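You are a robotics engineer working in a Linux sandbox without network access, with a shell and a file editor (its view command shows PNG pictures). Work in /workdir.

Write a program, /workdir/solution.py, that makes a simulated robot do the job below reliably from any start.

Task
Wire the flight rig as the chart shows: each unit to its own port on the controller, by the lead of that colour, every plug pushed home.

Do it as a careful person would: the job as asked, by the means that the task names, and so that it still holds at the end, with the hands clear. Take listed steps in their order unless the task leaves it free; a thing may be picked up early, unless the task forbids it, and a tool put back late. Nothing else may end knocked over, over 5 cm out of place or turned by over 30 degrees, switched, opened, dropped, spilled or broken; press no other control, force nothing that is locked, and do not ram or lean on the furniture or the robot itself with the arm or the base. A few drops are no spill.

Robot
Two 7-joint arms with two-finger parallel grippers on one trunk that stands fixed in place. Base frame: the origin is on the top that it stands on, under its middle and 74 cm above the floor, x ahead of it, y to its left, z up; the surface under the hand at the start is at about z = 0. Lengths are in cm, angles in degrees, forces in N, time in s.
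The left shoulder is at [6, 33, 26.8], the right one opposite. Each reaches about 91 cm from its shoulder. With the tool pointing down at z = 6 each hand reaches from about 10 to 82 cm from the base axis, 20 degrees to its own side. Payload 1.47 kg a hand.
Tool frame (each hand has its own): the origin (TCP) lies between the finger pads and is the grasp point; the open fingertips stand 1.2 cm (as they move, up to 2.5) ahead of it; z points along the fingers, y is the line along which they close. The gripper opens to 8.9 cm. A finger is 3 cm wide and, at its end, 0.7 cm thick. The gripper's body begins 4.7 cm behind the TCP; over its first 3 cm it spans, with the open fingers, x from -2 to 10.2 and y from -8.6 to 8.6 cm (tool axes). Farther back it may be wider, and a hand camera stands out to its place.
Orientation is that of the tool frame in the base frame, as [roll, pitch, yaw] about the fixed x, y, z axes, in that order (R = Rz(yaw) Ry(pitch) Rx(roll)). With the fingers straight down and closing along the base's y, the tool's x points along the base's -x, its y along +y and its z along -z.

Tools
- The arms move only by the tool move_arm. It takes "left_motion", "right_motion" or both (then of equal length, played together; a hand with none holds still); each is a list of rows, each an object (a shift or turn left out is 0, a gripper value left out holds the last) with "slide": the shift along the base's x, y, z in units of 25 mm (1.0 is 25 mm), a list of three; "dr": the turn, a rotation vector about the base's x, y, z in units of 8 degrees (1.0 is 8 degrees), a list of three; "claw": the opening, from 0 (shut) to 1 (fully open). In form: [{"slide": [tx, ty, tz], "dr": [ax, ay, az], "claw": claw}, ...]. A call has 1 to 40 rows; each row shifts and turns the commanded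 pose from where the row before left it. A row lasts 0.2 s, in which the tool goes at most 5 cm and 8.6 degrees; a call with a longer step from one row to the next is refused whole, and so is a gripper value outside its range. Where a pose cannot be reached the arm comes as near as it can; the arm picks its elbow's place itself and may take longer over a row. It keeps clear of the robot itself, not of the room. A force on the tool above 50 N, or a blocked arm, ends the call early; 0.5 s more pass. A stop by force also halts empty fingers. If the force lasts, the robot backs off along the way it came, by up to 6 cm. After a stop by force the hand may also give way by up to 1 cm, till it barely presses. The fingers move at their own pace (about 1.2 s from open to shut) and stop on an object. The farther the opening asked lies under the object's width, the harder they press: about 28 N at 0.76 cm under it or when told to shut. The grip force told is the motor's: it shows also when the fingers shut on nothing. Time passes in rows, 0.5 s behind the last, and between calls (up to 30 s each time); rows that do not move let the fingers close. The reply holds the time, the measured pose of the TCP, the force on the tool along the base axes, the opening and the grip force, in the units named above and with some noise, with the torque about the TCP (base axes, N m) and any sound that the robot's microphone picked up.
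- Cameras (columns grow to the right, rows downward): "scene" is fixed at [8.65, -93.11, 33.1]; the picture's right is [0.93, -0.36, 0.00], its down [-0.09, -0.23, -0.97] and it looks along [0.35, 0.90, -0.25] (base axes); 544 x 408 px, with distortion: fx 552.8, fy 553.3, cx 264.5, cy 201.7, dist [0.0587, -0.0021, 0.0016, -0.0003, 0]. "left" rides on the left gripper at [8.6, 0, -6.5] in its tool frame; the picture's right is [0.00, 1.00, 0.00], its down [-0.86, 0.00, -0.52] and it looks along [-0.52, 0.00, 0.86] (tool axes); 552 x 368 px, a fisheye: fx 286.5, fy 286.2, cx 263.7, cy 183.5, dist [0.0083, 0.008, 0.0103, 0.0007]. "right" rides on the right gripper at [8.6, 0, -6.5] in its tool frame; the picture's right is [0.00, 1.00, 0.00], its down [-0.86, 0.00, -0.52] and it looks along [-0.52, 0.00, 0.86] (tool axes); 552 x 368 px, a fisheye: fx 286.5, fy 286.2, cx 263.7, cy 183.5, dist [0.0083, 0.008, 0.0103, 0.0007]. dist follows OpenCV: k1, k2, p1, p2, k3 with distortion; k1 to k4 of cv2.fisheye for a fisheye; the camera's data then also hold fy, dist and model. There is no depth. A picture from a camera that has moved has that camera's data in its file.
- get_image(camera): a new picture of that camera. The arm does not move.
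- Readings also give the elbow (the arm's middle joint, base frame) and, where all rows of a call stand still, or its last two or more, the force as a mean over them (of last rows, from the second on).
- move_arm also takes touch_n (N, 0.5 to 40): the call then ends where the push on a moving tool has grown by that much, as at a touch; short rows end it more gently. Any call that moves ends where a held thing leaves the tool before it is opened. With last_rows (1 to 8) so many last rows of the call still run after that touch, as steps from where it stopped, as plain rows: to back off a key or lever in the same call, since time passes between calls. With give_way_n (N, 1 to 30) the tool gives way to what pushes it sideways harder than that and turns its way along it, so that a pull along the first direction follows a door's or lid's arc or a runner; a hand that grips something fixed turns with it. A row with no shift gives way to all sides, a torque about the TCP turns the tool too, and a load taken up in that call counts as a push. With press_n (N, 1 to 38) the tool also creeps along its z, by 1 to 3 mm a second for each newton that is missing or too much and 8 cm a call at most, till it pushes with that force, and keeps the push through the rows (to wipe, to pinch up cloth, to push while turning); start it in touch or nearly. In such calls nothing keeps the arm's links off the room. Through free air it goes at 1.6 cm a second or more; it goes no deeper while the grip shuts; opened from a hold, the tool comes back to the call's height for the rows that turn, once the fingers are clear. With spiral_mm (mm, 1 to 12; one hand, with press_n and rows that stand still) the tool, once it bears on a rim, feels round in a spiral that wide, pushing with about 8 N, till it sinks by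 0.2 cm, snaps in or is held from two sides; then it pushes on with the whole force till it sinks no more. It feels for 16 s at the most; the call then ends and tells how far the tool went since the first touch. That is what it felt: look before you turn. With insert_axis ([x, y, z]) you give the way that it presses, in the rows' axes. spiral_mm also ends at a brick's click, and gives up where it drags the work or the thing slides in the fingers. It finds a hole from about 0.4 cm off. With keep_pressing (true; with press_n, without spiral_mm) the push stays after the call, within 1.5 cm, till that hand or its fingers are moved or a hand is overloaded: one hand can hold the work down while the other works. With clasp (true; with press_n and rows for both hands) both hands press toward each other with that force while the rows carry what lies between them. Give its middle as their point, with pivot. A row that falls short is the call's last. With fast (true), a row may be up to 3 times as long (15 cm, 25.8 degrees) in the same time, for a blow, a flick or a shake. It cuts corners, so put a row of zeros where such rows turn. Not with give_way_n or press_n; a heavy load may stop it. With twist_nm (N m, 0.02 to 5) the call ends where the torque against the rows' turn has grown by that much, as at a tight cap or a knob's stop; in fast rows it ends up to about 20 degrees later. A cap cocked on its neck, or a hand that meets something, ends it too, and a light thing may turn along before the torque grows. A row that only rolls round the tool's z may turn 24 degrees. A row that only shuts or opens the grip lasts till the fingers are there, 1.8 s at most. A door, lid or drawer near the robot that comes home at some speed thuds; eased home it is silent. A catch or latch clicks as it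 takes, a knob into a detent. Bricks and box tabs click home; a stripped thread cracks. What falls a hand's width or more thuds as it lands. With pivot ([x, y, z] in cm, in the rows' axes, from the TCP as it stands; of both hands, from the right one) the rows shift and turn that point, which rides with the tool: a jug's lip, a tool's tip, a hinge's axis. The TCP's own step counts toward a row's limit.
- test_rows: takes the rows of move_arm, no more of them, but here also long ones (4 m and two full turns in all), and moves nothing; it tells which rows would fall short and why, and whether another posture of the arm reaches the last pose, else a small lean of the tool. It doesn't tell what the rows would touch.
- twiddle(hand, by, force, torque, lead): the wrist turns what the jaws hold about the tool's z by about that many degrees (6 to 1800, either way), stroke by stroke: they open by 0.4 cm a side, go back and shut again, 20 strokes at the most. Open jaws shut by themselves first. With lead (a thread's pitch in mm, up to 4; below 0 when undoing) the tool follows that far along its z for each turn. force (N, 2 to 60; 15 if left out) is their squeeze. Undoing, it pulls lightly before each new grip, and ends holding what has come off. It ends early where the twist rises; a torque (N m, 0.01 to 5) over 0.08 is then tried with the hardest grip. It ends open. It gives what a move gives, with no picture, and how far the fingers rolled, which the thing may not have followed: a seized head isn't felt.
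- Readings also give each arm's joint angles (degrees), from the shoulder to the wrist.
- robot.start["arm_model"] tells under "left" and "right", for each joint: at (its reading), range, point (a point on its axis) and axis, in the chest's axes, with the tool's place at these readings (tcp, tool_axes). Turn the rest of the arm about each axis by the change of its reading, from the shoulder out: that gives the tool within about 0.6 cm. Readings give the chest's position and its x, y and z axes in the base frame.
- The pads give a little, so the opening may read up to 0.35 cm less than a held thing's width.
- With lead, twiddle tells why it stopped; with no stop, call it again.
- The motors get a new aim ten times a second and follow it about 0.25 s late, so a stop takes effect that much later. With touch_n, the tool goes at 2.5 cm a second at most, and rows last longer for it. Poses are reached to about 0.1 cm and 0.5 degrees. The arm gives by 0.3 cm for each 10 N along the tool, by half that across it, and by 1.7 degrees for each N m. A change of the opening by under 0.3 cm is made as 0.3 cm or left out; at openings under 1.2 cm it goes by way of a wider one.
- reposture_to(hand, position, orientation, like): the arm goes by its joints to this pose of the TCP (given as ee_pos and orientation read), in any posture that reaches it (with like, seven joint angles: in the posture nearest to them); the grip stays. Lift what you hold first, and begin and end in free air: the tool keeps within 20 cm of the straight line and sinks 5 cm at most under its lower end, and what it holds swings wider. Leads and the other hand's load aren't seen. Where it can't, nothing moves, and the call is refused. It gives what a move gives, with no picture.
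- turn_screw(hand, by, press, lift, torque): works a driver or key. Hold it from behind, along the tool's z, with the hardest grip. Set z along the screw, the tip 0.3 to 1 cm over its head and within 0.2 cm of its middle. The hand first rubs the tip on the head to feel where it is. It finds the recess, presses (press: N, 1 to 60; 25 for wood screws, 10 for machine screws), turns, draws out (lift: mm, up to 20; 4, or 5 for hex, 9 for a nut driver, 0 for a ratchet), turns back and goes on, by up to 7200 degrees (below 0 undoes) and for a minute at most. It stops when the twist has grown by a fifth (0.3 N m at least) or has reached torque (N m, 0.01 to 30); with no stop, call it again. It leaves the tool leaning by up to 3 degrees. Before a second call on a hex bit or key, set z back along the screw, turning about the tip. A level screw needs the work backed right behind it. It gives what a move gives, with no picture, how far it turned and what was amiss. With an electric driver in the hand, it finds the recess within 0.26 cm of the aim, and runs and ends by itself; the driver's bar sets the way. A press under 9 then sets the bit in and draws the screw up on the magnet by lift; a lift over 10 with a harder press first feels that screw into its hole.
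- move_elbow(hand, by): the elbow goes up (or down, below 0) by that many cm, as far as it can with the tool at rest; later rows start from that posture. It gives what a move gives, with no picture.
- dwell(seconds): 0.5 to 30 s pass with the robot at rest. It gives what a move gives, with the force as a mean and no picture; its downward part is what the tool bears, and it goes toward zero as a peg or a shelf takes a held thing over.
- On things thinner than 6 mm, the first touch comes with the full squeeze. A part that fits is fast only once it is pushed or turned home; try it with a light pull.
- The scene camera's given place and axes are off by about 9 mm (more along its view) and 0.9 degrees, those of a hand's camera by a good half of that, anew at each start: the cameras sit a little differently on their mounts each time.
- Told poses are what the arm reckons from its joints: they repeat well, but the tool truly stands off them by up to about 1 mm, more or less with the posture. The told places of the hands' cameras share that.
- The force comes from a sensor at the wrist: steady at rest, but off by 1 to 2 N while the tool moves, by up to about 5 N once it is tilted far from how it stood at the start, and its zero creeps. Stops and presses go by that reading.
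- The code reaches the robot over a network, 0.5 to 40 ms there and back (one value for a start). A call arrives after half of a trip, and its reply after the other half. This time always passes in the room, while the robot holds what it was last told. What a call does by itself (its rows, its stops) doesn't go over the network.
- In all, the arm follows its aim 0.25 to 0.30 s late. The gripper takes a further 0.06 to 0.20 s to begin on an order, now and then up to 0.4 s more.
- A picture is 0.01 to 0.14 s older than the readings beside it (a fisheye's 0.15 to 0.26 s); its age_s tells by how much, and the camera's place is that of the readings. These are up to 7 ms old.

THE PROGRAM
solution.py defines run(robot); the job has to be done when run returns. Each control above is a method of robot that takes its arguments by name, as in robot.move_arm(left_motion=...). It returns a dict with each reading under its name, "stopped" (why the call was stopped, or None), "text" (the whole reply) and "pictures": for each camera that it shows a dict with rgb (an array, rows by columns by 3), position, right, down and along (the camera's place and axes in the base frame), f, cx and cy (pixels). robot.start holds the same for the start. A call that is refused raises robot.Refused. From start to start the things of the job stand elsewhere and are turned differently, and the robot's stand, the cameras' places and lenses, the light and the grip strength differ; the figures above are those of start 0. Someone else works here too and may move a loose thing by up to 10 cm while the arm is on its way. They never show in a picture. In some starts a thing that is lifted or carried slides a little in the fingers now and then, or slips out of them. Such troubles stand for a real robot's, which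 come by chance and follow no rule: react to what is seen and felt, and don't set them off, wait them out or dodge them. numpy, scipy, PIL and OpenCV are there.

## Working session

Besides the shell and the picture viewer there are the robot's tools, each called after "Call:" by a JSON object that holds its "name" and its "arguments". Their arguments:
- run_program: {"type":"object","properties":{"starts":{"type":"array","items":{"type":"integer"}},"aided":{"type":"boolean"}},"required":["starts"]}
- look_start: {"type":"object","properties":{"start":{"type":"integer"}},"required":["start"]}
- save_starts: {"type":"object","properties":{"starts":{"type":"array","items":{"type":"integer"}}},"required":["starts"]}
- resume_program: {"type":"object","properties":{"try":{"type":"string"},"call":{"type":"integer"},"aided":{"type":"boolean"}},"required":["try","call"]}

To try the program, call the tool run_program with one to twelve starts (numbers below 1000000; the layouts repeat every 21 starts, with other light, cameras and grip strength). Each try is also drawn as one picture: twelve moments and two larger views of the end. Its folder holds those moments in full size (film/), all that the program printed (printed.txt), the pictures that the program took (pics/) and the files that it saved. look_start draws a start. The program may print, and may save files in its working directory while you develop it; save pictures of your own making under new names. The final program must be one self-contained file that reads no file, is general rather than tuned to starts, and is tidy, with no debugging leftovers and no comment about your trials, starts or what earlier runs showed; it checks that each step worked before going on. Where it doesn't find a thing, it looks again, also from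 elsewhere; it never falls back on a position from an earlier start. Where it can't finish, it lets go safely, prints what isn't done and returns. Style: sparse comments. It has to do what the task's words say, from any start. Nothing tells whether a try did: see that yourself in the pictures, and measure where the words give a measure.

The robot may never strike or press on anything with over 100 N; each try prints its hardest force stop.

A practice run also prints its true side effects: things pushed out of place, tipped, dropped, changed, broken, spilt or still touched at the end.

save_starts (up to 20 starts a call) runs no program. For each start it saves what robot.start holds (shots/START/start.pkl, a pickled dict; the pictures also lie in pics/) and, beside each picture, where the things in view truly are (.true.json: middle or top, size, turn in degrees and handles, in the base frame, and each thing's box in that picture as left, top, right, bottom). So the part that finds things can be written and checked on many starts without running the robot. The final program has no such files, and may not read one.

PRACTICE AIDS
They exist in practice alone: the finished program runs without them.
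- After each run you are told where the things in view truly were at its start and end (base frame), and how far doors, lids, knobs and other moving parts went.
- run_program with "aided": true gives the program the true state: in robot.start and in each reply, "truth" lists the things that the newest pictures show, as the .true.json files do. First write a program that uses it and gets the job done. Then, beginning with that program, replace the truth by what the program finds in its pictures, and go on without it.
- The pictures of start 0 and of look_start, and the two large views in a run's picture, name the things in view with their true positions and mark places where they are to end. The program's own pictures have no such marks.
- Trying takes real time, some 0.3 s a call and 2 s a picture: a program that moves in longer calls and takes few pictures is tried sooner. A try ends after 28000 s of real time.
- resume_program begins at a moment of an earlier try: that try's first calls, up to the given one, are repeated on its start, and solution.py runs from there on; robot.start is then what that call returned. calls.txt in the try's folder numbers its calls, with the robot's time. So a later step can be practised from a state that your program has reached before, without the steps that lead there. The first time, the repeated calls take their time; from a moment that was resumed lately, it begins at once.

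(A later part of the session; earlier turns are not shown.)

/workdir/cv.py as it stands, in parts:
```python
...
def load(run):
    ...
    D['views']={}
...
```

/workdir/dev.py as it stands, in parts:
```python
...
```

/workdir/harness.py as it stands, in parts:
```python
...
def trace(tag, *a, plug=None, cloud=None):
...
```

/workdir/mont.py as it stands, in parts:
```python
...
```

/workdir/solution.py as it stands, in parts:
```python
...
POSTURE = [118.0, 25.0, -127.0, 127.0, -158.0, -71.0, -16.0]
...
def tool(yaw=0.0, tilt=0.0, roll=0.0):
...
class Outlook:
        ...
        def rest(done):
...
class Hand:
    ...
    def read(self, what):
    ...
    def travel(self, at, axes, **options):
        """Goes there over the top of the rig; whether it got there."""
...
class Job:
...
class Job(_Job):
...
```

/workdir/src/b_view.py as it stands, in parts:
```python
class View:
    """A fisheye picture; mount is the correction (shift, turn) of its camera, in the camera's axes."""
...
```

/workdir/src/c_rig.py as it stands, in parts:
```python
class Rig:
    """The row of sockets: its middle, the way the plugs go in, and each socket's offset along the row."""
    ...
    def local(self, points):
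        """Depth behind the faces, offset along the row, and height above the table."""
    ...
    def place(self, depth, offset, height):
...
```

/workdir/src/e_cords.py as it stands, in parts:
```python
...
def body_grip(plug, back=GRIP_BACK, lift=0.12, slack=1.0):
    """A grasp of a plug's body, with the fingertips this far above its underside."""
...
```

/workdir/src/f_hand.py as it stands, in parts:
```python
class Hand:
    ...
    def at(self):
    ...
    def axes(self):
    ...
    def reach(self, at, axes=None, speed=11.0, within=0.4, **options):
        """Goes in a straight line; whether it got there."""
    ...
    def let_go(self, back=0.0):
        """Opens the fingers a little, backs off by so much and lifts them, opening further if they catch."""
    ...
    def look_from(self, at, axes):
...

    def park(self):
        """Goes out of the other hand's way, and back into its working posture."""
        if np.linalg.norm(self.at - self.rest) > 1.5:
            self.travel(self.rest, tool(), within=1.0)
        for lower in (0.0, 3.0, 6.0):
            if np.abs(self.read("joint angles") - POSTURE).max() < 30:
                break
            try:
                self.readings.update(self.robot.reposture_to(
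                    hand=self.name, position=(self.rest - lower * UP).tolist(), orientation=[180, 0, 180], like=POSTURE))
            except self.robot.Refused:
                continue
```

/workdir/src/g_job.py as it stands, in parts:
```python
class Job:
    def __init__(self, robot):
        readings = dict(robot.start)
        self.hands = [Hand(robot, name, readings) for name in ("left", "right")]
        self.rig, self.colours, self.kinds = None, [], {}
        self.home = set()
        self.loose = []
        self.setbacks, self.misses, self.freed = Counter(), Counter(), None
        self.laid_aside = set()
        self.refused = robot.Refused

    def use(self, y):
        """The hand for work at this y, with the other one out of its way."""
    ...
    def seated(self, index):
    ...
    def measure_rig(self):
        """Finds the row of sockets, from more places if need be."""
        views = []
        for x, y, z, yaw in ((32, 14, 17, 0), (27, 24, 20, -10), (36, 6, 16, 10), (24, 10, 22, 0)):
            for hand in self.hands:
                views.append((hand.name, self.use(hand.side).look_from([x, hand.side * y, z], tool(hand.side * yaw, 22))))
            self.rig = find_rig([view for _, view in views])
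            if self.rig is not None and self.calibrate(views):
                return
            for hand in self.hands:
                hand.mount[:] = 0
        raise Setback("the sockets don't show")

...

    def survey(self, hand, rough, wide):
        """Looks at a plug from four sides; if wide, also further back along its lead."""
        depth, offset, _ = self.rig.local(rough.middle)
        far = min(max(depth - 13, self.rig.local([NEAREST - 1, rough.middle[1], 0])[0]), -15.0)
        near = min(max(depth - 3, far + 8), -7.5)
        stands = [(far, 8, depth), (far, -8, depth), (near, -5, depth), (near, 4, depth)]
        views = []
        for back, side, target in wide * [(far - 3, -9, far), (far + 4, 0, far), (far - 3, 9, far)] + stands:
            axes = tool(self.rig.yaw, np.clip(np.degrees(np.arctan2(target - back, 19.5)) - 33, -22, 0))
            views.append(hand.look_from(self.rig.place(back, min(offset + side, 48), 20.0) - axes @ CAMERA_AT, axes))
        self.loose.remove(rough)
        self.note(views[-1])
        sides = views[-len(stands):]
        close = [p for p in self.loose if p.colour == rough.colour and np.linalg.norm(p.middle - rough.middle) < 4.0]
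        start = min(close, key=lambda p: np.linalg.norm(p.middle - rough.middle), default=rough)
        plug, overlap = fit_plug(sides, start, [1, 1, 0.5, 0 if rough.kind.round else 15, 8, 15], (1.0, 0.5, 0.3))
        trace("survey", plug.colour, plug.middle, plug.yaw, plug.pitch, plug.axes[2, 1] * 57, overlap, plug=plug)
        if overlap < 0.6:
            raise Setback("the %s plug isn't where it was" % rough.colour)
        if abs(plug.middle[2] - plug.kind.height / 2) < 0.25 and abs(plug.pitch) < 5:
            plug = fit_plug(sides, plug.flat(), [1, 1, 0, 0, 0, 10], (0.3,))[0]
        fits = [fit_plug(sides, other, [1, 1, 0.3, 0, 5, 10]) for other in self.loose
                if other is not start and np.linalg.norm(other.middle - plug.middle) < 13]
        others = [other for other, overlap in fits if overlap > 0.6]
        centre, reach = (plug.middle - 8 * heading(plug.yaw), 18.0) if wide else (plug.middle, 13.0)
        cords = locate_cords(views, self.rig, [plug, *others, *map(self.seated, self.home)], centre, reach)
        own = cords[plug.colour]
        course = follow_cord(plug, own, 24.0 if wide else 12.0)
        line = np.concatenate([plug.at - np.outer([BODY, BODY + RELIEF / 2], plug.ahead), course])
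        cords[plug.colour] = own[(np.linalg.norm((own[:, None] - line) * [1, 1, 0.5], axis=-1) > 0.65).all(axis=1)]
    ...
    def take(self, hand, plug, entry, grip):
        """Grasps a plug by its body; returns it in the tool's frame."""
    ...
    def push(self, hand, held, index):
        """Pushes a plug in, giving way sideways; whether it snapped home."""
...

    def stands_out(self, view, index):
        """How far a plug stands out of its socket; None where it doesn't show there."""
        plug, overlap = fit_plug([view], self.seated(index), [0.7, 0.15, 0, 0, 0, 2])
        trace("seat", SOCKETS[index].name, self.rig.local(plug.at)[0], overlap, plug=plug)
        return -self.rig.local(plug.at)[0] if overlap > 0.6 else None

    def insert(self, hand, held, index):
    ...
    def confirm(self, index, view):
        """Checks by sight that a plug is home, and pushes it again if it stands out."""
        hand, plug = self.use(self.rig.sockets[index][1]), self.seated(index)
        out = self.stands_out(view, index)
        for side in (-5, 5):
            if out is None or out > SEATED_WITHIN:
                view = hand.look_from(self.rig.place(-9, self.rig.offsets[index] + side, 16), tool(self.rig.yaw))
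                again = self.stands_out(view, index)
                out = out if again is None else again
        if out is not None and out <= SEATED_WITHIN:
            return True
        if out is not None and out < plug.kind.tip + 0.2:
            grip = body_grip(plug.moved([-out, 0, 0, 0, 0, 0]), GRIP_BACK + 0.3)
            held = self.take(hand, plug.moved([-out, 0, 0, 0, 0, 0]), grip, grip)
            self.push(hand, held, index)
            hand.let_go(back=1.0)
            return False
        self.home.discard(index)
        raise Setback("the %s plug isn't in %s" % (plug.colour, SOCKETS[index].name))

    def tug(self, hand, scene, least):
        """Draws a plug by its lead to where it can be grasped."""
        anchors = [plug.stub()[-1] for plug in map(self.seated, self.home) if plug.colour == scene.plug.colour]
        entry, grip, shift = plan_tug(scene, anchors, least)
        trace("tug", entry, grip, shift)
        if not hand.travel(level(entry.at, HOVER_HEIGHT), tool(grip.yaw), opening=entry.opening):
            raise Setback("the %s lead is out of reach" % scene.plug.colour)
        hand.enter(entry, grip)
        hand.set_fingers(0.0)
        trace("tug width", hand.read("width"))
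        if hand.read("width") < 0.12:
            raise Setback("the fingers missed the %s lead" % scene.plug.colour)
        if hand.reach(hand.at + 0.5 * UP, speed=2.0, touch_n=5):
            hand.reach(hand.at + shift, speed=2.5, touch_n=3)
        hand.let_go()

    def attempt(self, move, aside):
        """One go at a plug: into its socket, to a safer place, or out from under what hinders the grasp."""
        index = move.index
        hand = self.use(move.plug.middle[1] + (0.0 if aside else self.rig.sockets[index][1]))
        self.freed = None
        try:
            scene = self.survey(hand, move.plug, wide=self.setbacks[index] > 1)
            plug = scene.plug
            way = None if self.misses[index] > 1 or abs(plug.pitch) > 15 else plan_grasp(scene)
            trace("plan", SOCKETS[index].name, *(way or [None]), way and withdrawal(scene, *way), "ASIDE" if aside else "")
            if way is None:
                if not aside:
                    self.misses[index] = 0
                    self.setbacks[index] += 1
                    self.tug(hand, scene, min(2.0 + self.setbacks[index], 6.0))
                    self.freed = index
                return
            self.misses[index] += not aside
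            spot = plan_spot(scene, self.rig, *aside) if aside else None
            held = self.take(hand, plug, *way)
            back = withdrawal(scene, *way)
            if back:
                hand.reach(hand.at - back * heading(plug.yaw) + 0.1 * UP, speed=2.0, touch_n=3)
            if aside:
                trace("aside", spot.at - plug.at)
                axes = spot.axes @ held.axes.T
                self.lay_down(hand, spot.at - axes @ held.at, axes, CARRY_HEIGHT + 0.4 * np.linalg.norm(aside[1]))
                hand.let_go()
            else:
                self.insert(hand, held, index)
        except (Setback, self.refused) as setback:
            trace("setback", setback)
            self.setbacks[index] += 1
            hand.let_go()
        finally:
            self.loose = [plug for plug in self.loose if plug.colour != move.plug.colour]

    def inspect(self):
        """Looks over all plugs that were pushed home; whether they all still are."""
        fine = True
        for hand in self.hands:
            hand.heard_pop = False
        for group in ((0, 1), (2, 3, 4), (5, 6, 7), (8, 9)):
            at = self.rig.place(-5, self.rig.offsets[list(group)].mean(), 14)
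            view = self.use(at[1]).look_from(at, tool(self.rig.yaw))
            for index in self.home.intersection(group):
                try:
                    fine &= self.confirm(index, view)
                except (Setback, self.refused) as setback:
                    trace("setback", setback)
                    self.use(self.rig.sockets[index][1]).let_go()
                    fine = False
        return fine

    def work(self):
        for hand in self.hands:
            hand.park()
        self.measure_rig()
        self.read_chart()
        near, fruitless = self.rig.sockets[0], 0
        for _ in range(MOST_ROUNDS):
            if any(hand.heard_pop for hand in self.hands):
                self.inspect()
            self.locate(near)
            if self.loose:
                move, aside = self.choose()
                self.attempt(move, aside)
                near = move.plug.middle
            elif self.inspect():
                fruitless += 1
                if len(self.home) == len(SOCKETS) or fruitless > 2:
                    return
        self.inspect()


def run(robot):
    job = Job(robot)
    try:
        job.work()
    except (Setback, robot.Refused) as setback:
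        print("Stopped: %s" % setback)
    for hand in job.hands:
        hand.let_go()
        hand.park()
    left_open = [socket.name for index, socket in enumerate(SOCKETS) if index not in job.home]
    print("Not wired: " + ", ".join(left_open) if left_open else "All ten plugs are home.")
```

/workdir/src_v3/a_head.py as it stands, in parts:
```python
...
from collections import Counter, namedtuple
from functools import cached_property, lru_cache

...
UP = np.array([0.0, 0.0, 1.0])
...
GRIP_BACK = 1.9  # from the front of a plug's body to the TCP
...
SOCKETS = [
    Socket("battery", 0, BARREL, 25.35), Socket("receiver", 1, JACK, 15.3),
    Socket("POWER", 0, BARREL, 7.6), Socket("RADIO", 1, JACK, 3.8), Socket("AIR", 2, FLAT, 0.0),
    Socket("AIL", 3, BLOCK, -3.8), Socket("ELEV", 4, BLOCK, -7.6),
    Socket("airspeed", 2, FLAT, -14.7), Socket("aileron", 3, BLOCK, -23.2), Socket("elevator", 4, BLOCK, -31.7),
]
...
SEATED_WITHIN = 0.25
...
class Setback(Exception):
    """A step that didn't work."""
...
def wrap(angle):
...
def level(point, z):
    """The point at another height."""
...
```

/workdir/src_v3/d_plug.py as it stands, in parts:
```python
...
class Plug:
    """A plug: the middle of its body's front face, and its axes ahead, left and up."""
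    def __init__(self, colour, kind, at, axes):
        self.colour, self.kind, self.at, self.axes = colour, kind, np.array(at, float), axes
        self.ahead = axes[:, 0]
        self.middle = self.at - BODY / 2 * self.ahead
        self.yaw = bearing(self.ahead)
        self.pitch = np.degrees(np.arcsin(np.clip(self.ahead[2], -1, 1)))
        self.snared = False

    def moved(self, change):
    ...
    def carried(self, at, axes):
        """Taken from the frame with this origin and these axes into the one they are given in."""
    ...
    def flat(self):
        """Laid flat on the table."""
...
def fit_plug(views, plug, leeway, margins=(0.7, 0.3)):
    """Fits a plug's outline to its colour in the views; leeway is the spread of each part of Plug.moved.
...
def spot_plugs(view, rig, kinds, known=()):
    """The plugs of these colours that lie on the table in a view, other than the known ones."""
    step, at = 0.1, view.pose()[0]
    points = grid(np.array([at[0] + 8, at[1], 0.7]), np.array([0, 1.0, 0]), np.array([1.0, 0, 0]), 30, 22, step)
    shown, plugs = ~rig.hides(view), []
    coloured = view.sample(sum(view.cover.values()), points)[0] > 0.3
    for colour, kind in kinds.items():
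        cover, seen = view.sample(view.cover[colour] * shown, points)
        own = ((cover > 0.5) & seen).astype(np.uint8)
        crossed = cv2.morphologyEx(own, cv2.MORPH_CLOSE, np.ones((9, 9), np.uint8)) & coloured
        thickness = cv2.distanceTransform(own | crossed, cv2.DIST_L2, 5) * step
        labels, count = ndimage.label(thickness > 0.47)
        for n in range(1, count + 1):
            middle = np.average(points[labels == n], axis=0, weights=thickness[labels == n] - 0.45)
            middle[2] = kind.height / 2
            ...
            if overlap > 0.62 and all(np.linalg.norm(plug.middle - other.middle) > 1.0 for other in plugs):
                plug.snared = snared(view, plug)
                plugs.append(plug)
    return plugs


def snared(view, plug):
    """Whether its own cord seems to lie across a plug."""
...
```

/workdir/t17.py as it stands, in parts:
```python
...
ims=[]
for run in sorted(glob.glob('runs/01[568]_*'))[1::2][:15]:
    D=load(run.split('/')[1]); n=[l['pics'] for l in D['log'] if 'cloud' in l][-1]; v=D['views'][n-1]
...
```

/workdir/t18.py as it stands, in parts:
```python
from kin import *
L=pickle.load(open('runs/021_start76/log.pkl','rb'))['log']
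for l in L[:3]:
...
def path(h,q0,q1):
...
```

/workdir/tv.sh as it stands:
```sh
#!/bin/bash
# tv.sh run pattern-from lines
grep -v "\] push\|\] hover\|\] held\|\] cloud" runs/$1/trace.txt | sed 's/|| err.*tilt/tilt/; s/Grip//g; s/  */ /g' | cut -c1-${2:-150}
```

```bash
cd /workdir; python3 - <<'E'
import json,glob
for s in (13,34,55,76,97,118,0,21,5,26):
    T=json.load(open(glob.glob(f'shots/{s}/pics/*scene.true.json')[0]))
    T=T if isinstance(T,list) else T.get('things',T)
    print(s,[(t['name'],t['centre'],t.get('yaw')) for t in T if 'chart' in t['name'] or 'red plug' in t['name']])
E
python3 - <<'E'
import pickle
S=pickle.load(open('/workdir/shots/76/start.pkl','rb'))
print(S.keys()); print(S['arm_model']['left'])
E
```

```text
13 [('red plug', [26.4, 27.6, 0.7], -66.0), ('red plug', [30.8, 17.5, 0.7], -66.0), ('wiring chart', [63.8, -17.8, 13.3], -92.0)]
34 [('red plug', [26.4, 27.6, 0.7], -66.0), ('red plug', [30.8, 17.5, 0.7], -66.0), ('wiring chart', [63.8, -17.8, 13.3], -92.0)]
55 [('red plug', [26.4, 27.6, 0.7], -66.0), ('red plug', [30.8, 17.5, 0.7], -66.0), ('wiring chart', [63.8, -17.8, 13.3], -92.0)]
76 [('red plug', [26.4, 27.6, 0.7], -66.0), ('red plug', [30.8, 17.5, 0.7], -66.0), ('wiring chart', [63.8, -17.8, 13.3], -92.0)]
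97 [('red plug', [26.4, 27.6, 0.7], -66.0), ('red plug', [30.8, 17.5, 0.7], -66.0), ('wiring chart', [63.8, -17.8, 13.3], -92.0)]
118 [('red plug', [26.4, 27.6, 0.7], -66.0), ('red plug', [30.8, 17.5, 0.7], -66.0), ('wiring chart', [63.8, -17.8, 13.3], -92.0)]
0 [('red plug', [38.4, 25.2, 0.7], -123.0), ('red plug', [33.9, 14.3, 0.6], -128.0), ('wiring chart', [65.6, -13.4, 13.3], -92.0)]
21 [('red plug', [38.4, 25.2, 0.7], -123.0), ('red plug', [33.9, 14.3, 0.6], -128.0), ('wiring chart', [65.6, -13.4, 13.3], -92.0)]
5 [('red plug', [43.3, 47.2, 0.7], -104.0), ('red plug', [40.7, 36.5, 0.7], -104.0), ('wiring chart', [65.3, -1.9, 13.3], -89.0)]
26 [('red plug', [43.3, 47.2, 0.7], -104.0), ('red plug', [40.7, 36.5, 0.7], -104.0), ('wiring chart', [65.3, -1.9, 13.3], -89.0)]
dict_keys(['stopped', 'text', 'clock', 'left_ee_pos', 'left_orientation', 'left_contact_force', 'left_moment', 'left_width', 'left_grip_force', 'left_joint angles', 'left_elbow', 'right_ee_pos', 'right_orientation', 'right_contact_force', 'right_moment', 'right_width', 'right_grip_force', 'right_joint angles', 'right_elbow', 'chest position', 'chest axes', 'pictures', 'arm_model'])
{'at': [41.77, 1.35, 4.83, 91.16, -0.11, 87.48, -133.42], 'range': [[-175.0, 175.0], [-116.0, 118.0], [-175.0, 175.0], [-3.0, 181.0], [-175.0, 175.0], [-95.0, 178.0], [-175.0, 175.0]], 'point': [[6.0, 33.0, 0.0], [6.0, 33.0, 0.0], [6.51, 32.54, 29.3], [10.12, 28.73, 29.17], [33.87, 3.63, 35.42], [33.87, 3.63, 35.42], [39.1, -1.89, 25.73]], 'axis': [[0.0, 0.0, -1.0], [0.6662, 0.7458, 0.0], [-0.0175, 0.0157, -0.9997], [0.7265, 0.6871, -0.002], [-0.6864, 0.7259, 0.0436], [0.7266, 0.6871, 0.0], [-0.0003, 0.0003, 1.0]], 'slides': [False, False, False, False, False, False, False], 'tcp': [39.1, -1.9, 10.75], 'tool_axes': [[-1.0,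 0.0003, -0.0003], [0.0003, 1.0, -0.0003], [0.0003, -0.0003, -1.0]]}
```

```bash
cd /workdir; cat > exp_post.py <<'E'

def run(robot):
    np.set_printoptions(precision=0, suppress=True, linewidth=200)
    job = Job(robot)
    def show(h, tag):
        print(h.name[0], tag, h.at, h.read("joint angles").astype(int), h.read("elbow"), "%.0f" % h.readings["clock"], h.readings["stopped"] or "")
    for h in job.hands[:1]:
        show(h, "start")
        try:
            h.readings.update(robot.move_elbow(hand=h.name, by=10)); show(h, "up")
        except robot.Refused as e: print("refused", e)
        h.travel(h.rest, tool(), within=1.0); show(h, "rest")
        try:
            h.readings.update(robot.move_elbow(hand=h.name, by=10)); show(h, "up"); print(h.readings["text"][:200].replace("\n", "|"))
        except robot.Refused as e: print("refused", e)
        try:
            h.readings.update(robot.reposture_to(hand=h.name, position=h.rest.tolist(), orientation=[180, 0, 180], like=POSTURE)); show(h, "rep")
        except robot.Refused as e: print("refused", e)
E
cat src/*.py exp_post.py > solution.py; sed -i '1i def trace(*a, **k): pass' solution.py
```

```text
(no output)
```

Call:
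{"name": "run_program", "arguments": {"starts": [76,33,26,97], "aided": true}}

```text
start 76: the program ran to its end; ended at 11 s after 4 calls; force stops 0; side effects: none; picture: runs/023_start76/film.png
truly, at the start (base frame, cm): red rig lead middle [17.9, 17.9, 0.2]; red plug middle [26.4, 27.6, 0.7], turned -66.0 degrees; red plug middle [30.8, 17.5, 0.7], turned -66.0 degrees; yellow rig lead middle [18.8, -1.8, 0.3]; yellow plug middle [27.3, 8.3, 0.7], turned -65.0 degrees; yellow plug middle [32.0, -1.9, 0.7], turned -65.0 degrees; blue rig lead middle [24.9, -6.4, 0.3]; blue plug middle [31.4, -17.4, 0.6], turned -125.0 degrees; blue plug middle [37.8, -8.4, 0.6], turned -125.0 degrees; green rig lead middle [26.1, -34.5, 0.3]; green plug middle [39.2, -34.1, 0.7], turned -64.0 degrees; green plug middle [34.3, -24.3, 0.7], turned -63.0 degrees; orange rig lead middle [28.2, -44.4, 0.3]; orange plug middle [38.7, -52.3, 0.7], turned -103.0 degrees; orange plug middle [41.1, -41.6, 0.7], turned -102.0 degrees; wiring chart middle [63.8, -17.8, 13.3], turned -92.0 degrees
truly, at the end (base frame, cm): red rig lead middle [17.9, 17.9, 0.2]; red plug middle [26.4, 27.6, 0.7], turned -66.0 degrees; red plug middle [30.8, 17.5, 0.7], turned -66.0 degrees; yellow rig lead middle [18.8, -1.8, 0.3]; yellow plug middle [27.3, 8.3, 0.7], turned -65.0 degrees; yellow plug middle [32.0, -1.9, 0.7], turned -65.0 degrees; blue rig lead middle [24.9, -6.4, 0.3]; blue plug middle [31.4, -17.4, 0.6], turned -125.0 degrees; blue plug middle [37.8, -8.4, 0.6], turned -125.0 degrees; green rig lead middle [26.1, -34.5, 0.3]; green plug middle [39.2, -34.1, 0.7], turned -64.0 degrees; green plug middle [34.3, -24.3, 0.7], turned -63.0 degrees; orange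 rig lead middle [28.2, -44.4, 0.3]; orange plug middle [38.7, -52.3, 0.7], turned -103.0 degrees; orange plug middle [41.1, -41.6, 0.7], turned -102.0 degrees; wiring chart middle [63.8, -17.8, 13.3], turned -92.0 degrees
l start [39. -2. 38.] [  41    1    4   91    0   87 -133] [10. 29. 56.] 0 
l up [39. -2. 38.] [  41    1    4   91    0   87 -133] [10. 29. 56.] 1 
l rest [31. 28. 25.] [  29  -47  -13  150  -10   76 -157] [-9. 43. 50.] 5 
l up [31. 28. 25.] [  16  -45   -3  150   -2   75 -165] [-11.  38.  51.] 6 
clock: 6.1|left_ee_pos: [30.92, 27.99, 25.02]|left_orientation: [180.0, 0.0, 180.0]|left_contact_force: [-0.1, -0.1, 0.2]|left_moment: [0.01, -0.01, 0.0]|left_width: 8.89|left_grip_force: 0.1|left_joi
l rep [31. 28. 25.] [ 116   29 -126  128 -155  -71  -23] [ 5. 20. 54.] 11

start 33: the program ran to its end; ended at 11 s after 4 calls; force stops 0; side effects: none; picture: runs/023_start33/film.png
truly, at the start (base frame, cm): red rig lead middle [29.2, 35.7, 0.2]; red plug middle [39.9, 43.0, 0.7], turned -81.0 degrees; red plug middle [41.6, 32.1, 0.7], turned -81.0 degrees; yellow rig lead middle [15.2, 13.9, 0.2]; yellow plug middle [28.0, 16.8, 0.7], turned -102.0 degrees; yellow plug middle [25.7, 6.0, 0.7], turned -103.0 degrees; blue rig lead middle [29.1, 3.8, 0.2]; blue plug middle [41.4, -0.2, 0.6], turned -83.0 degrees; blue plug middle [40.1, 10.7, 0.6], turned -83.0 degrees; green rig lead middle [24.1, -4.8, 0.3]; green plug middle [37.1, -6.5, 0.7], turned -73.0 degrees; green plug middle [33.7, 3.9, 0.7], turned -72.0 degrees; orange rig lead middle [14.6, -13.2, 0.3]; orange plug middle [23.0, -23.0, 0.7], turned -117.0 degrees; orange plug middle [27.8, -13.5, 0.7], turned -111.0 degrees; wiring chart middle [65.3, 0.6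, 13.3], turned -96.0 degrees
truly, at the end (base frame, cm): red rig lead middle [29.2, 35.7, 0.2]; red plug middle [39.9, 43.0, 0.7], turned -81.0 degrees; red plug middle [41.6, 32.1, 0.7], turned -81.0 degrees; yellow rig lead middle [15.2, 13.9, 0.2]; yellow plug middle [28.0, 16.8, 0.7], turned -102.0 degrees; yellow plug middle [25.7, 6.0, 0.7], turned -103.0 degrees; blue rig lead middle [29.1, 3.8, 0.2]; blue plug middle [41.4, -0.2, 0.6], turned -83.0 degrees; blue plug middle [40.1, 10.7, 0.6], turned -83.0 degrees; green rig lead middle [24.1, -4.8, 0.3]; green plug middle [37.1, -6.5, 0.7], turned -73.0 degrees; green plug middle [33.7, 3.9, 0.7], turned -72.0 degrees; orange rig lead middle [14.6, -13.2, 0.3]; orange plug middle [23.0, -23.0, 0.7], turned -117.0 degrees; orange plug middle [27.8, -13.5, 0.7], turned -111.0 degrees; wiring chart middle [65.3, 0.6, 13.3], turned -96.0 degrees
l start [42. 25. 34.] [  74  -33  -45  117  -23   88 -145] [ 6. 47. 53.] 0 
l up [42. 25. 35.] [  39  -22  -21  118   -8   83 -160] [ 2. 39. 56.] 1 
l rest [31. 28. 25.] [  32  -47  -16  150  -12   76 -155] [-8. 44. 50.] 4 
l up [31. 28. 25.] [  23  -45   -9  150   -6   75 -161] [-10.  41.  51.] 5 
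clock: 4.7|left_ee_pos: [31.06, 27.97, 24.96]|left_orientation: [180.0, 0.0, 180.0]|left_contact_force: [-0.2, 0.1, -0.1]|left_moment: [-0.02, -0.02, 0.0]|left_width: 8.9|left_grip_force: 0.1|left_joi
l rep [31. 28. 25.] [ 115   29 -126  128 -155  -71  -22] [ 5. 21. 54.] 11

start 26: the program ran to its end; ended at 12 s after 4 calls; force stops 0; side effects: none; picture: runs/023_start26/film.png
truly, at the start (base frame, cm): red rig lead middle [30.6, 44.6, 0.2]; red plug middle [43.3, 47.2, 0.7], turned -104.0 degrees; red plug middle [40.7, 36.5, 0.7], turned -104.0 degrees; yellow rig lead middle [26.8, 15.6, 0.3]; yellow plug middle [39.7, 18.5, 0.7], turned -102.0 degrees; yellow plug middle [37.3, 7.7, 0.7], turned -102.0 degrees; blue rig lead middle [22.1, 12.0, 0.2]; blue plug middle [30.6, 2.3, 0.6], turned -114.0 degrees; blue plug middle [35.0, 12.3, 0.6], turned -113.0 degrees; green rig lead middle [25.7, -13.4, 0.4]; green plug middle [38.0, -15.0, 0.7], turned -68.0 degrees; green plug middle [35.9, -4.4, 0.7], turned -68.0 degrees; orange rig lead middle [25.8, -23.8, 0.2]; orange plug middle [35.4, -32.8, 0.7], turned -109.0 degrees; orange plug middle [38.8, -22.3, 0.7], turned -109.0 degrees; wiring chart middle [65.3, -1.9, 13.3], turned -89.0 degrees
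truly, at the end (base frame, cm): red rig lead middle [30.6, 44.6, 0.2]; red plug middle [43.3, 47.2, 0.7], turned -104.0 degrees; red plug middle [40.7, 36.5, 0.7], turned -104.0 degrees; yellow rig lead middle [26.8, 15.6, 0.3]; yellow plug middle [39.7, 18.5, 0.7], turned -102.0 degrees; yellow plug middle [37.3, 7.7, 0.7], turned -102.0 degrees; blue rig lead middle [22.1, 12.0, 0.2]; blue plug middle [30.6, 2.3, 0.6], turned -114.0 degrees; blue plug middle [35.0, 12.3, 0.6], turned -113.0 degrees; green rig lead middle [25.7, -13.4, 0.4]; green plug middle [38.0, -15.0, 0.7], turned -68.0 degrees; green plug middle [35.9, -4.4, 0.7], turned -68.0 degrees; orange rig lead middle [25.8, -23.8, 0.2]; orange plug middle [35.4, -32.8, 0.7], turned -109.0 degrees; orange plug middle [38.8, -22.3, 0.7], turned -109.0 degrees; wiring chart middle [65.3, -1.9, 13.3], turned -89.0 degrees
l start [47. 40. 30.] [-74 -24  54 117  20  78 152] [ 8. 23. 55.] 0 
l up [47. 40. 31.] [-47 -15  33 117   8  75 162] [ 6. 28. 56.] 1 
l rest [31. 28. 25.] [-31 -54  31 149  25  82 164] [-11.  20.  47.] 4 
l up [31. 28. 25.] [-22 -50  25 149  19  79 170] [-11.  24.  49.] 5 
clock: 5.3|left_ee_pos: [31.04, 27.93, 24.99]|left_orientation: [-180.0, 0.0, 179.9]|left_contact_force: [-0.3, -0.2, 0.0]|left_moment: [0.03, -0.05, 0.0]|left_width: 8.88|left_grip_force: 0.1|left_jo
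l rep [31. 28. 25.] [ 116   29 -126  128 -155  -71  -22] [ 5. 21. 54.] 12

start 97: the program ran to its end; ended at 10 s after 4 calls; force stops 0; side effects: none; picture: runs/023_start97/film.png
truly, at the start (base frame, cm): red rig lead middle [17.9, 17.9, 0.2]; red plug middle [26.4, 27.6, 0.7], turned -66.0 degrees; red plug middle [30.8, 17.5, 0.7], turned -66.0 degrees; yellow rig lead middle [18.8, -1.8, 0.3]; yellow plug middle [27.3, 8.3, 0.7], turned -65.0 degrees; yellow plug middle [32.0, -1.9, 0.7], turned -65.0 degrees; blue rig lead middle [24.9, -6.4, 0.3]; blue plug middle [31.4, -17.4, 0.6], turned -125.0 degrees; blue plug middle [37.8, -8.4, 0.6], turned -125.0 degrees; green rig lead middle [26.1, -34.5, 0.3]; green plug middle [39.2, -34.1, 0.7], turned -64.0 degrees; green plug middle [34.3, -24.3, 0.7], turned -63.0 degrees; orange rig lead middle [28.2, -44.4, 0.3]; orange plug middle [38.7, -52.3, 0.7], turned -103.0 degrees; orange plug middle [41.1, -41.6, 0.7], turned -102.0 degrees; wiring chart middle [63.8, -17.8, 13.3], turned -92.0 degrees
truly, at the end (base frame, cm): red rig lead middle [17.9, 17.9, 0.2]; red plug middle [26.4, 27.6, 0.7], turned -66.0 degrees; red plug middle [30.8, 17.5, 0.7], turned -66.0 degrees; yellow rig lead middle [18.8, -1.8, 0.3]; yellow plug middle [27.3, 8.3, 0.7], turned -65.0 degrees; yellow plug middle [32.0, -1.9, 0.7], turned -65.0 degrees; blue rig lead middle [24.9, -6.4, 0.3]; blue plug middle [31.4, -17.4, 0.6], turned -125.0 degrees; blue plug middle [37.8, -8.4, 0.6], turned -125.0 degrees; green rig lead middle [26.1, -34.5, 0.3]; green plug middle [39.2, -34.1, 0.7], turned -64.0 degrees; green plug middle [34.3, -24.3, 0.7], turned -63.0 degrees; orange rig lead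 middle [28.2, -44.4, 0.3]; orange plug middle [38.7, -52.3, 0.7], turned -103.0 degrees; orange plug middle [41.1, -41.6, 0.7], turned -102.0 degrees; wiring chart middle [63.8, -17.8, 13.3], turned -92.0 degrees
l start [32.  3. 39.] [  40  -14    7  106    1   88 -132] [ 4. 34. 56.] 0 
l up [32.  3. 39.] [  40  -14    7  106    1   88 -132] [ 4. 34. 56.] 1 
l rest [31. 28. 25.] [  30  -47  -14  150  -11   76 -157] [-9. 43. 50.] 5 
l up [31. 28. 25.] [  16  -45   -3  150   -2   75 -165] [-11.  38.  51.] 6 
clock: 5.7|left_ee_pos: [30.96, 28.02, 25.04]|left_orientation: [179.9, 0.0, -180.0]|left_contact_force: [0.1, 0.2, 0.3]|left_moment: [-0.03, 0.02, 0.0]|left_width: 8.87|left_grip_force: 0.0|left_join
l rep [31. 28. 25.] [ 115   29 -126  128 -155  -71  -22] [ 5. 21. 54.] 10
```

```bash
cd /workdir; cat > t19.py <<'E'
from dev import *
from multiprocessing import Pool
import os,re
def one(run):
    try: D=pickle.load(open(run+'/log.pkl','rb'))
    except Exception: return []
    if D['rig'] is None: return []
    rig=Rig(*D['rig']); P={l['n']:l for l in D['log'] if 'n' in l}; out=[]
    cols=['red','yellow','blue','green','orange']; names=[s.name for s in SOCKETS]
    for line in open(run+'/trace.txt'):
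        m=re.match(r'\[c\d+ p(\d+)\] seat (\w+) ',line)
        if not m: continue
        l=P[int(m[1])]; i=names.index(m[2]); pic=dict(l['pic']); pic['rgb']=cv2.imdecode(pic['rgb'],1)
        v=View(pic,D['mounts'][l['hand']]); c=cols[SOCKETS[i].row]
        p0=Plug(c,SOCKETS[i].kind,rig.sockets[i],rig.axes)
        p,o=fit_plug([v],p0,[0.7,0.15,0,0,0,4])
        T=[t for t in l['truth'] or [] if t['name']==c+' plug']
        t=min(T,key=lambda t:np.linalg.norm(t['centre']-p0.middle)) if T else None
        out.append((os.path.basename(run),l['n'],m[2],-rig.local(p.at)[0],wrap(p.yaw-rig.yaw),(p.middle-p0.middle)@rig.left,o,*(t['centre'] if t else [0,0,0]),t['yaw'] if t else 0))
    return out
R=sorted(glob.glob('runs/01[568]_*')+glob.glob('runs/021_*'))
with Pool(6) as p: A=sum(p.map(one,R),[])
pickle.dump(A,open('v/seats.pkl','wb'))
X=np.array([a[3:] for a in A]); good=(X[:,3]>0.6)&(np.abs(X[:,7]+90)<1.5)&(np.abs(X[:,6]-4.5)<0.11)
print(len(A),good.sum())
for k,n in enumerate(['out','yaw','side','overlap']): print(n,np.percentile(X[good,k],[0,1,10,50,90,99,100]))
for a,g in zip(A,good):
    if not g and a[6]>0.5: print(a[:3],np.array(a[3:]))
E
nproc; time python3 t19.py
```

```text
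2
757 734
out [-0.22 -0.16 -0.1  -0.04  0.02  0.1   0.86]
yaw [-2.38 -1.64 -0.74  0.04  0.96  2.86  3.49]
side [-0.08 -0.06 -0.02  0.01  0.05  0.11  0.2 ]
overlap [0.81 0.83 0.88 0.92 0.93 0.94 0.95]
('021_start72', 78, 'elevator') [  0.78  -4.36   0.2    0.93  42.1  -30.3    4.5  -95.  ]
('021_start72', 79, 'elevator') [  0.72  -3.98   0.21   0.91  42.1  -30.3    4.5  -95.  ]
('021_start72', 80, 'elevator') [  0.73  -4.82   0.22   0.92  42.1  -30.3    4.5  -95.  ]
('021_start76', 377, 'aileron') [ -0.06  -0.87   0.05   0.89  42.8  -31.9    4.5  -92.  ]
('021_start79', 176, 'airspeed') [  0.05  -7.56   0.19   0.89  42.4  -13.3    4.5  -97.  ]
real	0m33.097s
user	0m57.422s
sys	0m4.672s
```

```bash
cd /workdir; ./tv.sh 021_start67 170 | grep -v "\] seat\|\] grip" | sed -n '28,75p'; tail -3 runs/021_start67/printed.txt | cut -c1-400
```

```text
[c297 p65] order ['elevator', 'AIR', 'receiver', 'RADIO', 'POWER', 'battery', 'ELEV'] [0. 0.2 0. 0. 0. 0. 3. ]
[c308 p69] survey orange [ 33.29 -46.74 0.63] -37.65 0.76 0.44 0.91 tilt 90
[c308 p69] plan elevator ([ 32.89 -46.43 2.66] -38 2.6) ([ 32.89 -46.43 2.66] -38 2.6) 0.00 
[c347 p73] order ['ELEV', 'AIR', 'receiver', 'RADIO', 'POWER', 'battery'] [3. 0.2 0. 0. 0. 0. ]
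[c355 p77] survey orange [ 42.8 -24.85 -0.35] -5.00 13.85 -13.11 0.31 tilt 109
[c355 p77] setback the orange plug isn't where it was
[c358 p78] order ['AIR', 'ELEV', 'receiver', 'RADIO', 'POWER', 'battery'] [0.2 3. 0. 0. 0. 0. ]
[c369 p82] survey blue [32.17 0.89 0.51] 35.07 -0.72 -0.64 0.89 tilt 90
[c369 p82] plan AIR ([31.09 0.14 2.66] 35 2.7) ([31.09 0.14 2.66] 35 2.7) 2.05 
[c404 p85] order ['receiver', 'ELEV', 'RADIO', 'POWER', 'battery'] [0. 3. 0. 0. 0.]
[c413 p89] survey yellow [41.35 11.92 0.72] -9.26 1.10 0.00 0.90 tilt 90
[c413 p89] plan receiver ([40.09 12.13 2.66] -9 2.3) ([40.09 12.13 2.66] -9 2.3) 0.00 
[c451 p93] order ['RADIO', 'ELEV', 'POWER', 'battery'] [0. 3. 0. 0.]
[c465 p97] survey yellow [39.5 1.14 0.73] -11.28 0.71 0.00 0.91 tilt 90
[c465 p97] plan RADIO ([39.02 1.24 2.66] -11 2.3) ([39.02 1.24 2.66] -11 2.3) 0.00 
[c479 p98] DROP RADIO 1.49 [39.57 -0.03 8.58]
[c479 p98] setback TESTDROP
[c483 p99] order ['RADIO', 'ELEV', 'POWER', 'battery'] [3. 3. 0. 0.]
[c496 p103] survey yellow [40.51 0.25 0.74] -0.51 0.73 0.00 0.91 tilt 90
[c496 p103] plan RADIO ([39.25 0.26 2.66] -0 2.3) ([39.25 0.26 2.66] -0 2.3) 0.00 
[c533 p106] order ['POWER', 'ELEV', 'battery'] [0. 3. 0.]
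[c544 p110] survey red [36.38 21.4 0.69] 11.69 0.60 0.00 0.91 tilt 90
[c544 p110] plan POWER ([35.9 21.3 2.66] 12 2.3) ([35.9 21.3 2.66] 12 2.3) 0.00 
[c580 p114] order ['battery', 'ELEV'] [0. 3.]
[c591 p118] survey red [34.26 31.76 0.72] 52.92 0.64 0.00 0.90 tilt 90
[c591 p118] plan battery ([34.1 31.52 2.66] 53 2.3) ([34.1 31.52 2.66] 53 2.3) 0.00 
[c604 p119] DROP battery 0.42 [36.65 27.39 10.89]
[c604 p119] setback TESTDROP
[c608 p120] order ['battery', 'ELEV'] [0. 3.]
[c619 p124] survey red [37.8 27.54 0.71] 40.27 0.21 0.00 0.90 tilt 90
[c619 p124] plan battery ([37.43 27.22 2.66] 40 2.3) ([37.43 27.22 2.66] 40 2.3) 0.00 
[c651 p127] order ['ELEV'] [3.]
[c672 p134] survey orange [ 40.65 -27.21 1.13] 172.38 -5.67 -21.45 0.38 tilt 109
[c672 p134] setback the orange plug isn't where it was
[c675 p135] order ['ELEV'] [3.]
[c695 p142] survey orange [ 42.69 -24.81 -0.13] -3.71 14.24 -12.94 0.31 tilt 109
[c695 p142] setback the orange plug isn't where it was
[c698 p143] order ['ELEV'] [3.]
[c718 p150] survey orange [ 40.97 -27.24 1.82] -4.40 8.89 20.40 0.42 tilt 109
[c718 p150] setback the orange plug isn't where it was
[c721 p151] order ['ELEV'] [3.]
[c741 p158] survey orange [ 42.7 -24.83 -0.21] -6.45 14.30 -12.11 0.32 tilt 109
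[c741 p158] setback the orange plug isn't where it was
[c744 p159] order ['ELEV'] [3.]
[c764 p166] survey orange [ 40.92 -27.15 2.22] -3.37 20.27 21.80 0.45 tilt 109
[c764 p166] setback the orange plug isn't where it was
[c767 p167] order ['ELEV'] [3.]
[c787 p174] survey orange [ 42.8 -24.82 -0.19] -5.27 14.55 -12.38 0.31 tilt 109
Not wired: ELEV, aileron
the blue plug was pushed away | TESTDROP | the orange plug isn't where it was | TESTDROP | TESTDROP | the orange plug isn't where it was | the orange plug isn't where it was | the orange plug isn't where it was | the orange plug isn't where it was | the orange plug isn't where it was | the orange plug isn't where it was | the or
asides 0, pops 0, tugs 1, slides 2, home 8, setbacks 36, calls 1359, pics 372, cpu 79, wall 1889
```

```bash
cd /workdir; cat pv.py | head -30; python3 pv.py 021_start67 3 1.0 74 75 76 77 127 372; ./tv.sh 021_start67 170 | grep -n "aileron" | tail -5
```

```text
import sys,glob,pickle,cv2
from mont import mont
D=pickle.load(open(glob.glob(f'runs/{sys.argv[1]}')[0]+'/log.pkl','rb')); by={l['n']:l for l in D['log'] if 'pic' in l}
idx=[int(a) for a in sys.argv[4:]]
mont([cv2.imdecode(by[i]['pic']['rgb'],1)[:,:,::-1].copy() for i in idx],'v/a.png',int(sys.argv[2]),float(sys.argv[3]),[f"p{i} c{by[i]['call']} {by[i]['hand']}" for i in idx])
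18:[c196 p46] seat aileron 0.09 0.91 tilt 89
177:[c1351 p370] seat aileron 0.02 0.48 tilt 90
178:[c1353 p371] seat aileron 0.05 0.45 tilt 90
179:[c1355 p372] seat aileron -0.07 0.38 tilt 90
180:[c1355 p372] setback the green plug isn't in aileron
```

View /workdir/v/a.png

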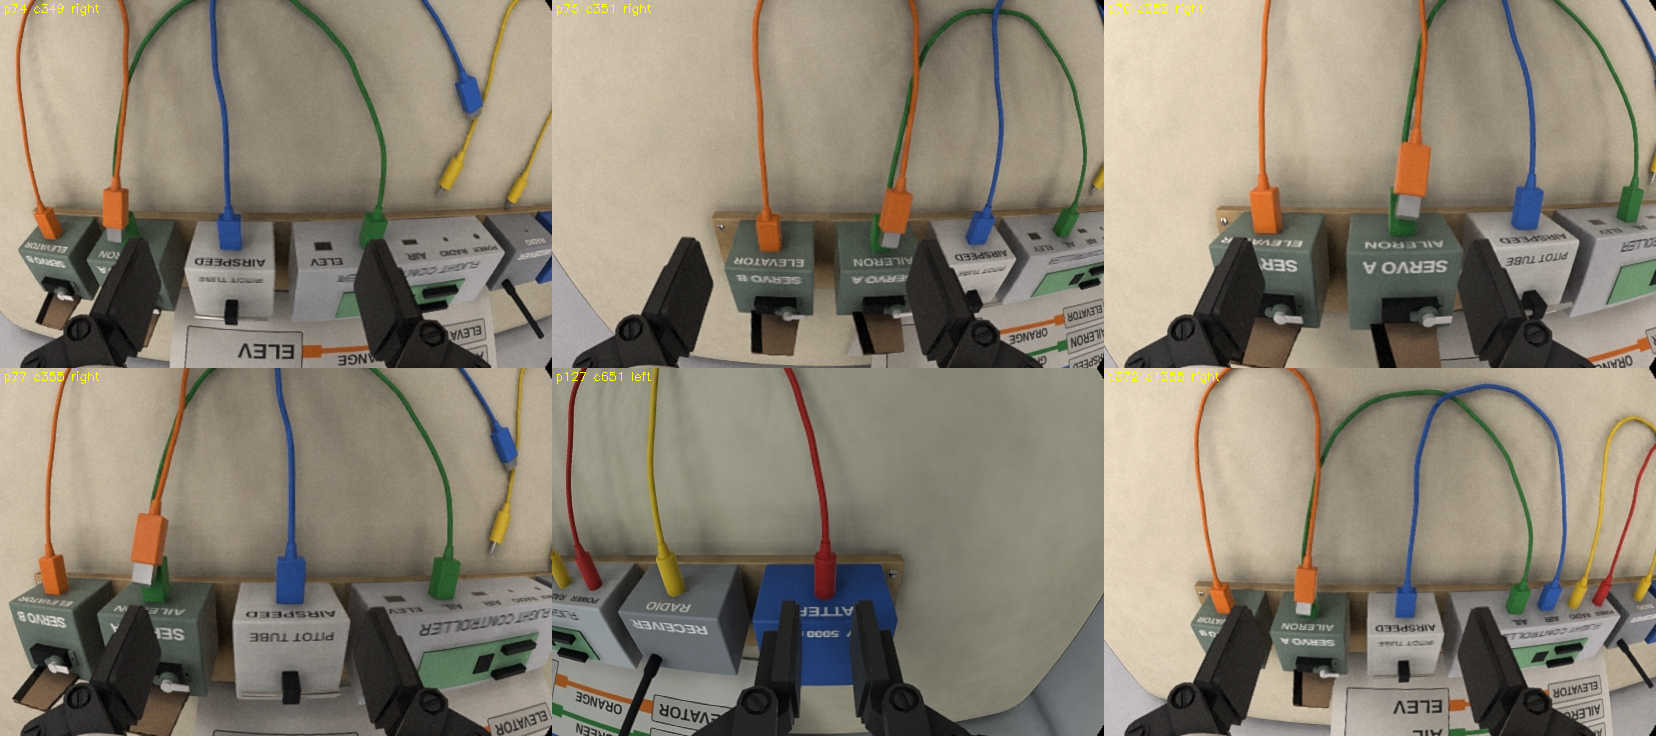

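```bash
cd /workdir; cp -r src src_v4; python3 - <<'E'
import re
def sub(f,a,b):
    s=open(f).read(); assert s.count(a)==1,(f,a,s.count(a)); open(f,'w').write(s.replace(a,b))
f='src/f_hand.py'
s=open(f).read(); i=s.index('    def park(self):')
open(f,'w').write(s[:i]+'''    def off_posture(self):
        return np.abs(self.read("joint angles") - POSTURE).max()

    def reposture(self):
        for lower in (0.0, 3.0, 6.0):
            with suppress(self.robot.Refused):
                self.readings.update(self.robot.reposture_to(
                    hand=self.name, position=(self.at - lower * UP).tolist(), orientation=[180, 0, 180], like=POSTURE))
                return

    def raise_elbow(self):
        with suppress(self.robot.Refused):
            self.readings.update(self.robot.move_elbow(hand=self.name, by=10))

    def park(self):
        """Goes out of the other hand's way, and into its working posture."""
        if self.read("joint angles")[5] > 45:
            # The wrist turns over with the arm stretched, so that the elbow swings no wider than the shoulder.
            self.raise_elbow()
            self.travel(np.array([40.0, 15.0 * self.side, 36.0]), tool(), within=1.0)
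            self.raise_elbow()
            self.reposture()
        if np.linalg.norm(self.at - self.rest) > 1.5 and not self.travel(self.rest, tool(), within=1.0):
            self.reach(level(self.at, self.rest[2]), within=1.0)
        if self.off_posture() > 30 and self.at[2] > self.rest[2] - 3:
            self.reposture()
''')
sub('src/a_head.py','from functools','from contextlib import suppress\nfrom functools')
f='src/d_plug.py'
sub(f,'        self.snared = False\n','        self.snared, self.seen_from = False, None\n')
sub(f,'                plug.snared = snared(view, plug)\n','                plug.snared, plug.seen_from = snared(view, plug), at\n')
f='src/g_job.py'
sub(f,'''        self.setbacks, self.misses, self.freed = Counter(), Counter(), None
        self.laid_aside = set()
''','''        self.setbacks, self.misses, self.second_pushes = Counter(), Counter(), Counter()
        self.laid_aside, self.freed, self.in_doubt = set(), None, False
''')
sub(f,'''        plug, overlap = fit_plug(sides, start, [1, 1, 0.5, 0 if rough.kind.round else 15, 8, 15], (1.0, 0.5, 0.3))
        trace("survey", plug.colour, plug.middle, plug.yaw, plug.pitch, plug.axes[2, 1] * 57, overlap, plug=plug)
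        if overlap < 0.6:
            raise Setback("the %s plug isn't where it was" % rough.colour)
        if abs(plug.middle[2] - plug.kind.height / 2) < 0.25 and abs(plug.pitch) < 5:
            plug = fit_plug(sides, plug.flat(), [1, 1, 0, 0, 0, 10], (0.3,))[0]
''','''        plug = self.pinpoint(sides, start)
''')
sub(f,'''    def survey(self, hand, rough, wide):
''','''    def pinpoint(self, views, rough):
        """A loose plug's true pose; it may lie on top of something, and so nearer to where it was seen from."""
        for share in (0.0, 0.1, 0.18, 0.25):
            guess = rough.carried(share * (rough.seen_from - rough.middle), np.eye(3))
            plug, overlap = fit_plug(views, guess, [1, 1, 0.5, 0 if rough.kind.round else 15, 8, 15], (1.0, 0.5, 0.3))
            trace("survey", plug.colour, plug.middle, plug.yaw, plug.pitch, plug.axes[2, 1] * 57, overlap, plug=plug)
            if overlap > 0.6 and np.linalg.norm(self.rig.sockets - plug.at, axis=1).min() > 0.8:
                if abs(plug.middle[2] - plug.kind.height / 2) < 0.25 and abs(plug.pitch) < 5:
                    return fit_plug(views, plug.flat(), [1, 1, 0, 0, 0, 10], (0.3,))[0]
                return plug
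        self.in_doubt = True
        raise Setback("the %s plug isn't where it was" % rough.colour)

    def survey(self, hand, rough, wide):
''')
sub(f,'''    def stands_out(self, view, index):
        """How far a plug stands out of its socket; None where it doesn't show there."""
        plug, overlap = fit_plug([view], self.seated(index), [0.7, 0.15, 0, 0, 0, 2])
        trace("seat", SOCKETS[index].name, self.rig.local(plug.at)[0], overlap, plug=plug)
        return -self.rig.local(plug.at)[0] if overlap > 0.6 else None
''','''    def in_socket(self, view, index):
        """The plug as it shows at its socket; None where it doesn't show there."""
        plug, overlap = fit_plug([view], self.seated(index), [0.7, 0.15, 0, 0, 0, 4])
        trace("seat", SOCKETS[index].name, self.rig.local(plug.at)[0], wrap(plug.yaw - self.rig.yaw), overlap, plug=plug)
        return plug if overlap > 0.6 else None

    def sits_well(self, plug, index):
        """Whether a plug is flush and square; a slant that outlasts two more pushes is put down to its cord."""
        if plug is None:
            return False
        slant = abs(wrap(plug.yaw - self.rig.yaw)) if self.second_pushes[index] < 2 else 0.0
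        return -self.rig.local(plug.at)[0] + 0.05 * max(slant - 1, 0) <= SEATED_WITHIN
''')
s=open(f).read(); i=s.index('        hand, plug = self.use(self.rig.sockets[index][1]), self.seated(index)'); j=s.index('    def tug(')
open(f,'w').write(s[:i]+'''        hand, plug = self.use(self.rig.sockets[index][1]), self.in_socket(view, index)
        for side in (-5, 5):
            if not self.sits_well(plug, index):
                view = hand.look_from(self.rig.place(-9, self.rig.offsets[index] + side, 16), tool(self.rig.yaw))
                plug = self.in_socket(view, index) or plug
        if self.sits_well(plug, index):
            return True
        if plug is None or -self.rig.local(plug.at)[0] > plug.kind.tip + 0.2:
            self.home.discard(index)
            raise Setback("no plug sits in %s" % SOCKETS[index].name)
        self.second_pushes[index] += 1
        grip = body_grip(plug, GRIP_BACK + 0.3)
        self.push(hand, self.take(hand, plug, grip, grip), index)
        hand.let_go(back=1.0)
        self.in_doubt = True
        return False

    def recover(self, hand, setback):
        print("Setback: %s" % setback)
        trace("setback", setback)
        hand.let_go()
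        hand.park()

'''+s[j:])
sub(f,'''            scene = self.survey(hand, move.plug, wide=self.setbacks[index] > 1)
            plug = scene.plug
''','''            scene = self.survey(hand, move.plug, wide=self.setbacks[index] > 1)
            plug = scene.plug
            if self.setbacks[index] > 1:
                hand.park()
''')
sub(f,'''            trace("setback", setback)
            self.setbacks[index] += 1
            hand.let_go()
''','''            self.setbacks[index] += 1
            self.recover(hand, setback)
''')
sub(f,'''        """Looks over all plugs that were pushed home; whether they all still are."""
        fine = True
''','''        """Looks over all sockets; whether every plug that was pushed in is still home."""
        fine, self.in_doubt = True, False
''')
sub(f,'''            for index in self.home.intersection(group):
                try:
                    fine &= self.confirm(index, view)
                except (Setback, self.refused) as setback:
                    trace("setback", setback)
                    self.use(self.rig.sockets[index][1]).let_go()
                    fine = False
        return fine
''','''            self.home.update(index for index in set(group) - self.home if self.in_socket(view, index))
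            for index in self.home.intersection(group):
                try:
                    fine &= self.confirm(index, view)
                except (Setback, self.refused) as setback:
                    self.recover(self.use(self.rig.sockets[index][1]), setback)
                    fine = False
        self.loose = []
        return fine
''')
sub(f,'''        for hand in self.hands:
            hand.park()
        self.measure_rig()''','''        for hand in sorted(self.hands, key=lambda hand: hand.side * hand.at[1]):
            hand.park()
        self.measure_rig()''')
sub(f,'''            if any(hand.heard_pop for hand in self.hands):''','''            if self.in_doubt or any(hand.heard_pop for hand in self.hands):''')
sub(f,'''    for hand in job.hands:
        hand.let_go()
        hand.park()
''','''    for hand in job.hands:
        with suppress(robot.Refused):
            hand.let_go()
            hand.park()
''')
E
cat > t20.py <<'E'
from dev import *
import os
Q={'left':[],'right':[]}
for run in sorted(glob.glob('runs/01[568]_*')+glob.glob('runs/021_*')):
    try: D=pickle.load(open(run+'/log.pkl','rb'))
    except Exception: continue
    if 'start76' in run: continue
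    for l in D['log']:
        if 'n' in l and l['read'].get(l['hand']+'_joint angles'): Q[l['hand']].append(l['read'][l['hand']+'_joint angles']+l['read'][l['hand']+'_elbow'])
for h in Q: print(h,len(Q[h]));print(np.percentile(np.array(Q[h]),[0,1,50,99,100],axis=0).round())
E
python3 t20.py
```

```text
left 2327
[[  10.    2. -131.   27. -176.  -96.  -64.   -5.    4.   31.]
 [  28.    5. -118.   52. -169.  -93.  -52.   -5.    5.   35.]
 [  77.   40.  -68.  111. -140.  -62.   -4.   15.   15.   48.]
 [ 134.   69.  -16.  144. -122.  -25.   42.   29.   30.   56.]
 [ 135.   75.   11.  162. -111.  -21.   92.   31.   34.   56.]]
right 2644
[[  11.    4. -146.   27. -176.  -96.  -71.   -5.  -34.   30.]
 [  28.    9. -122.   62. -167.  -92.  -50.   -5.  -30.   37.]
 [  76.   37.  -67.  117. -142.  -60.   -9.   15.  -17.   49.]
 [ 134.   65.  -31.  150. -120.  -25.   36.   29.   -7.   56.]
 [ 135.   74.   11.  160. -107.  -21.   66.   32.   -5.   56.]]
```

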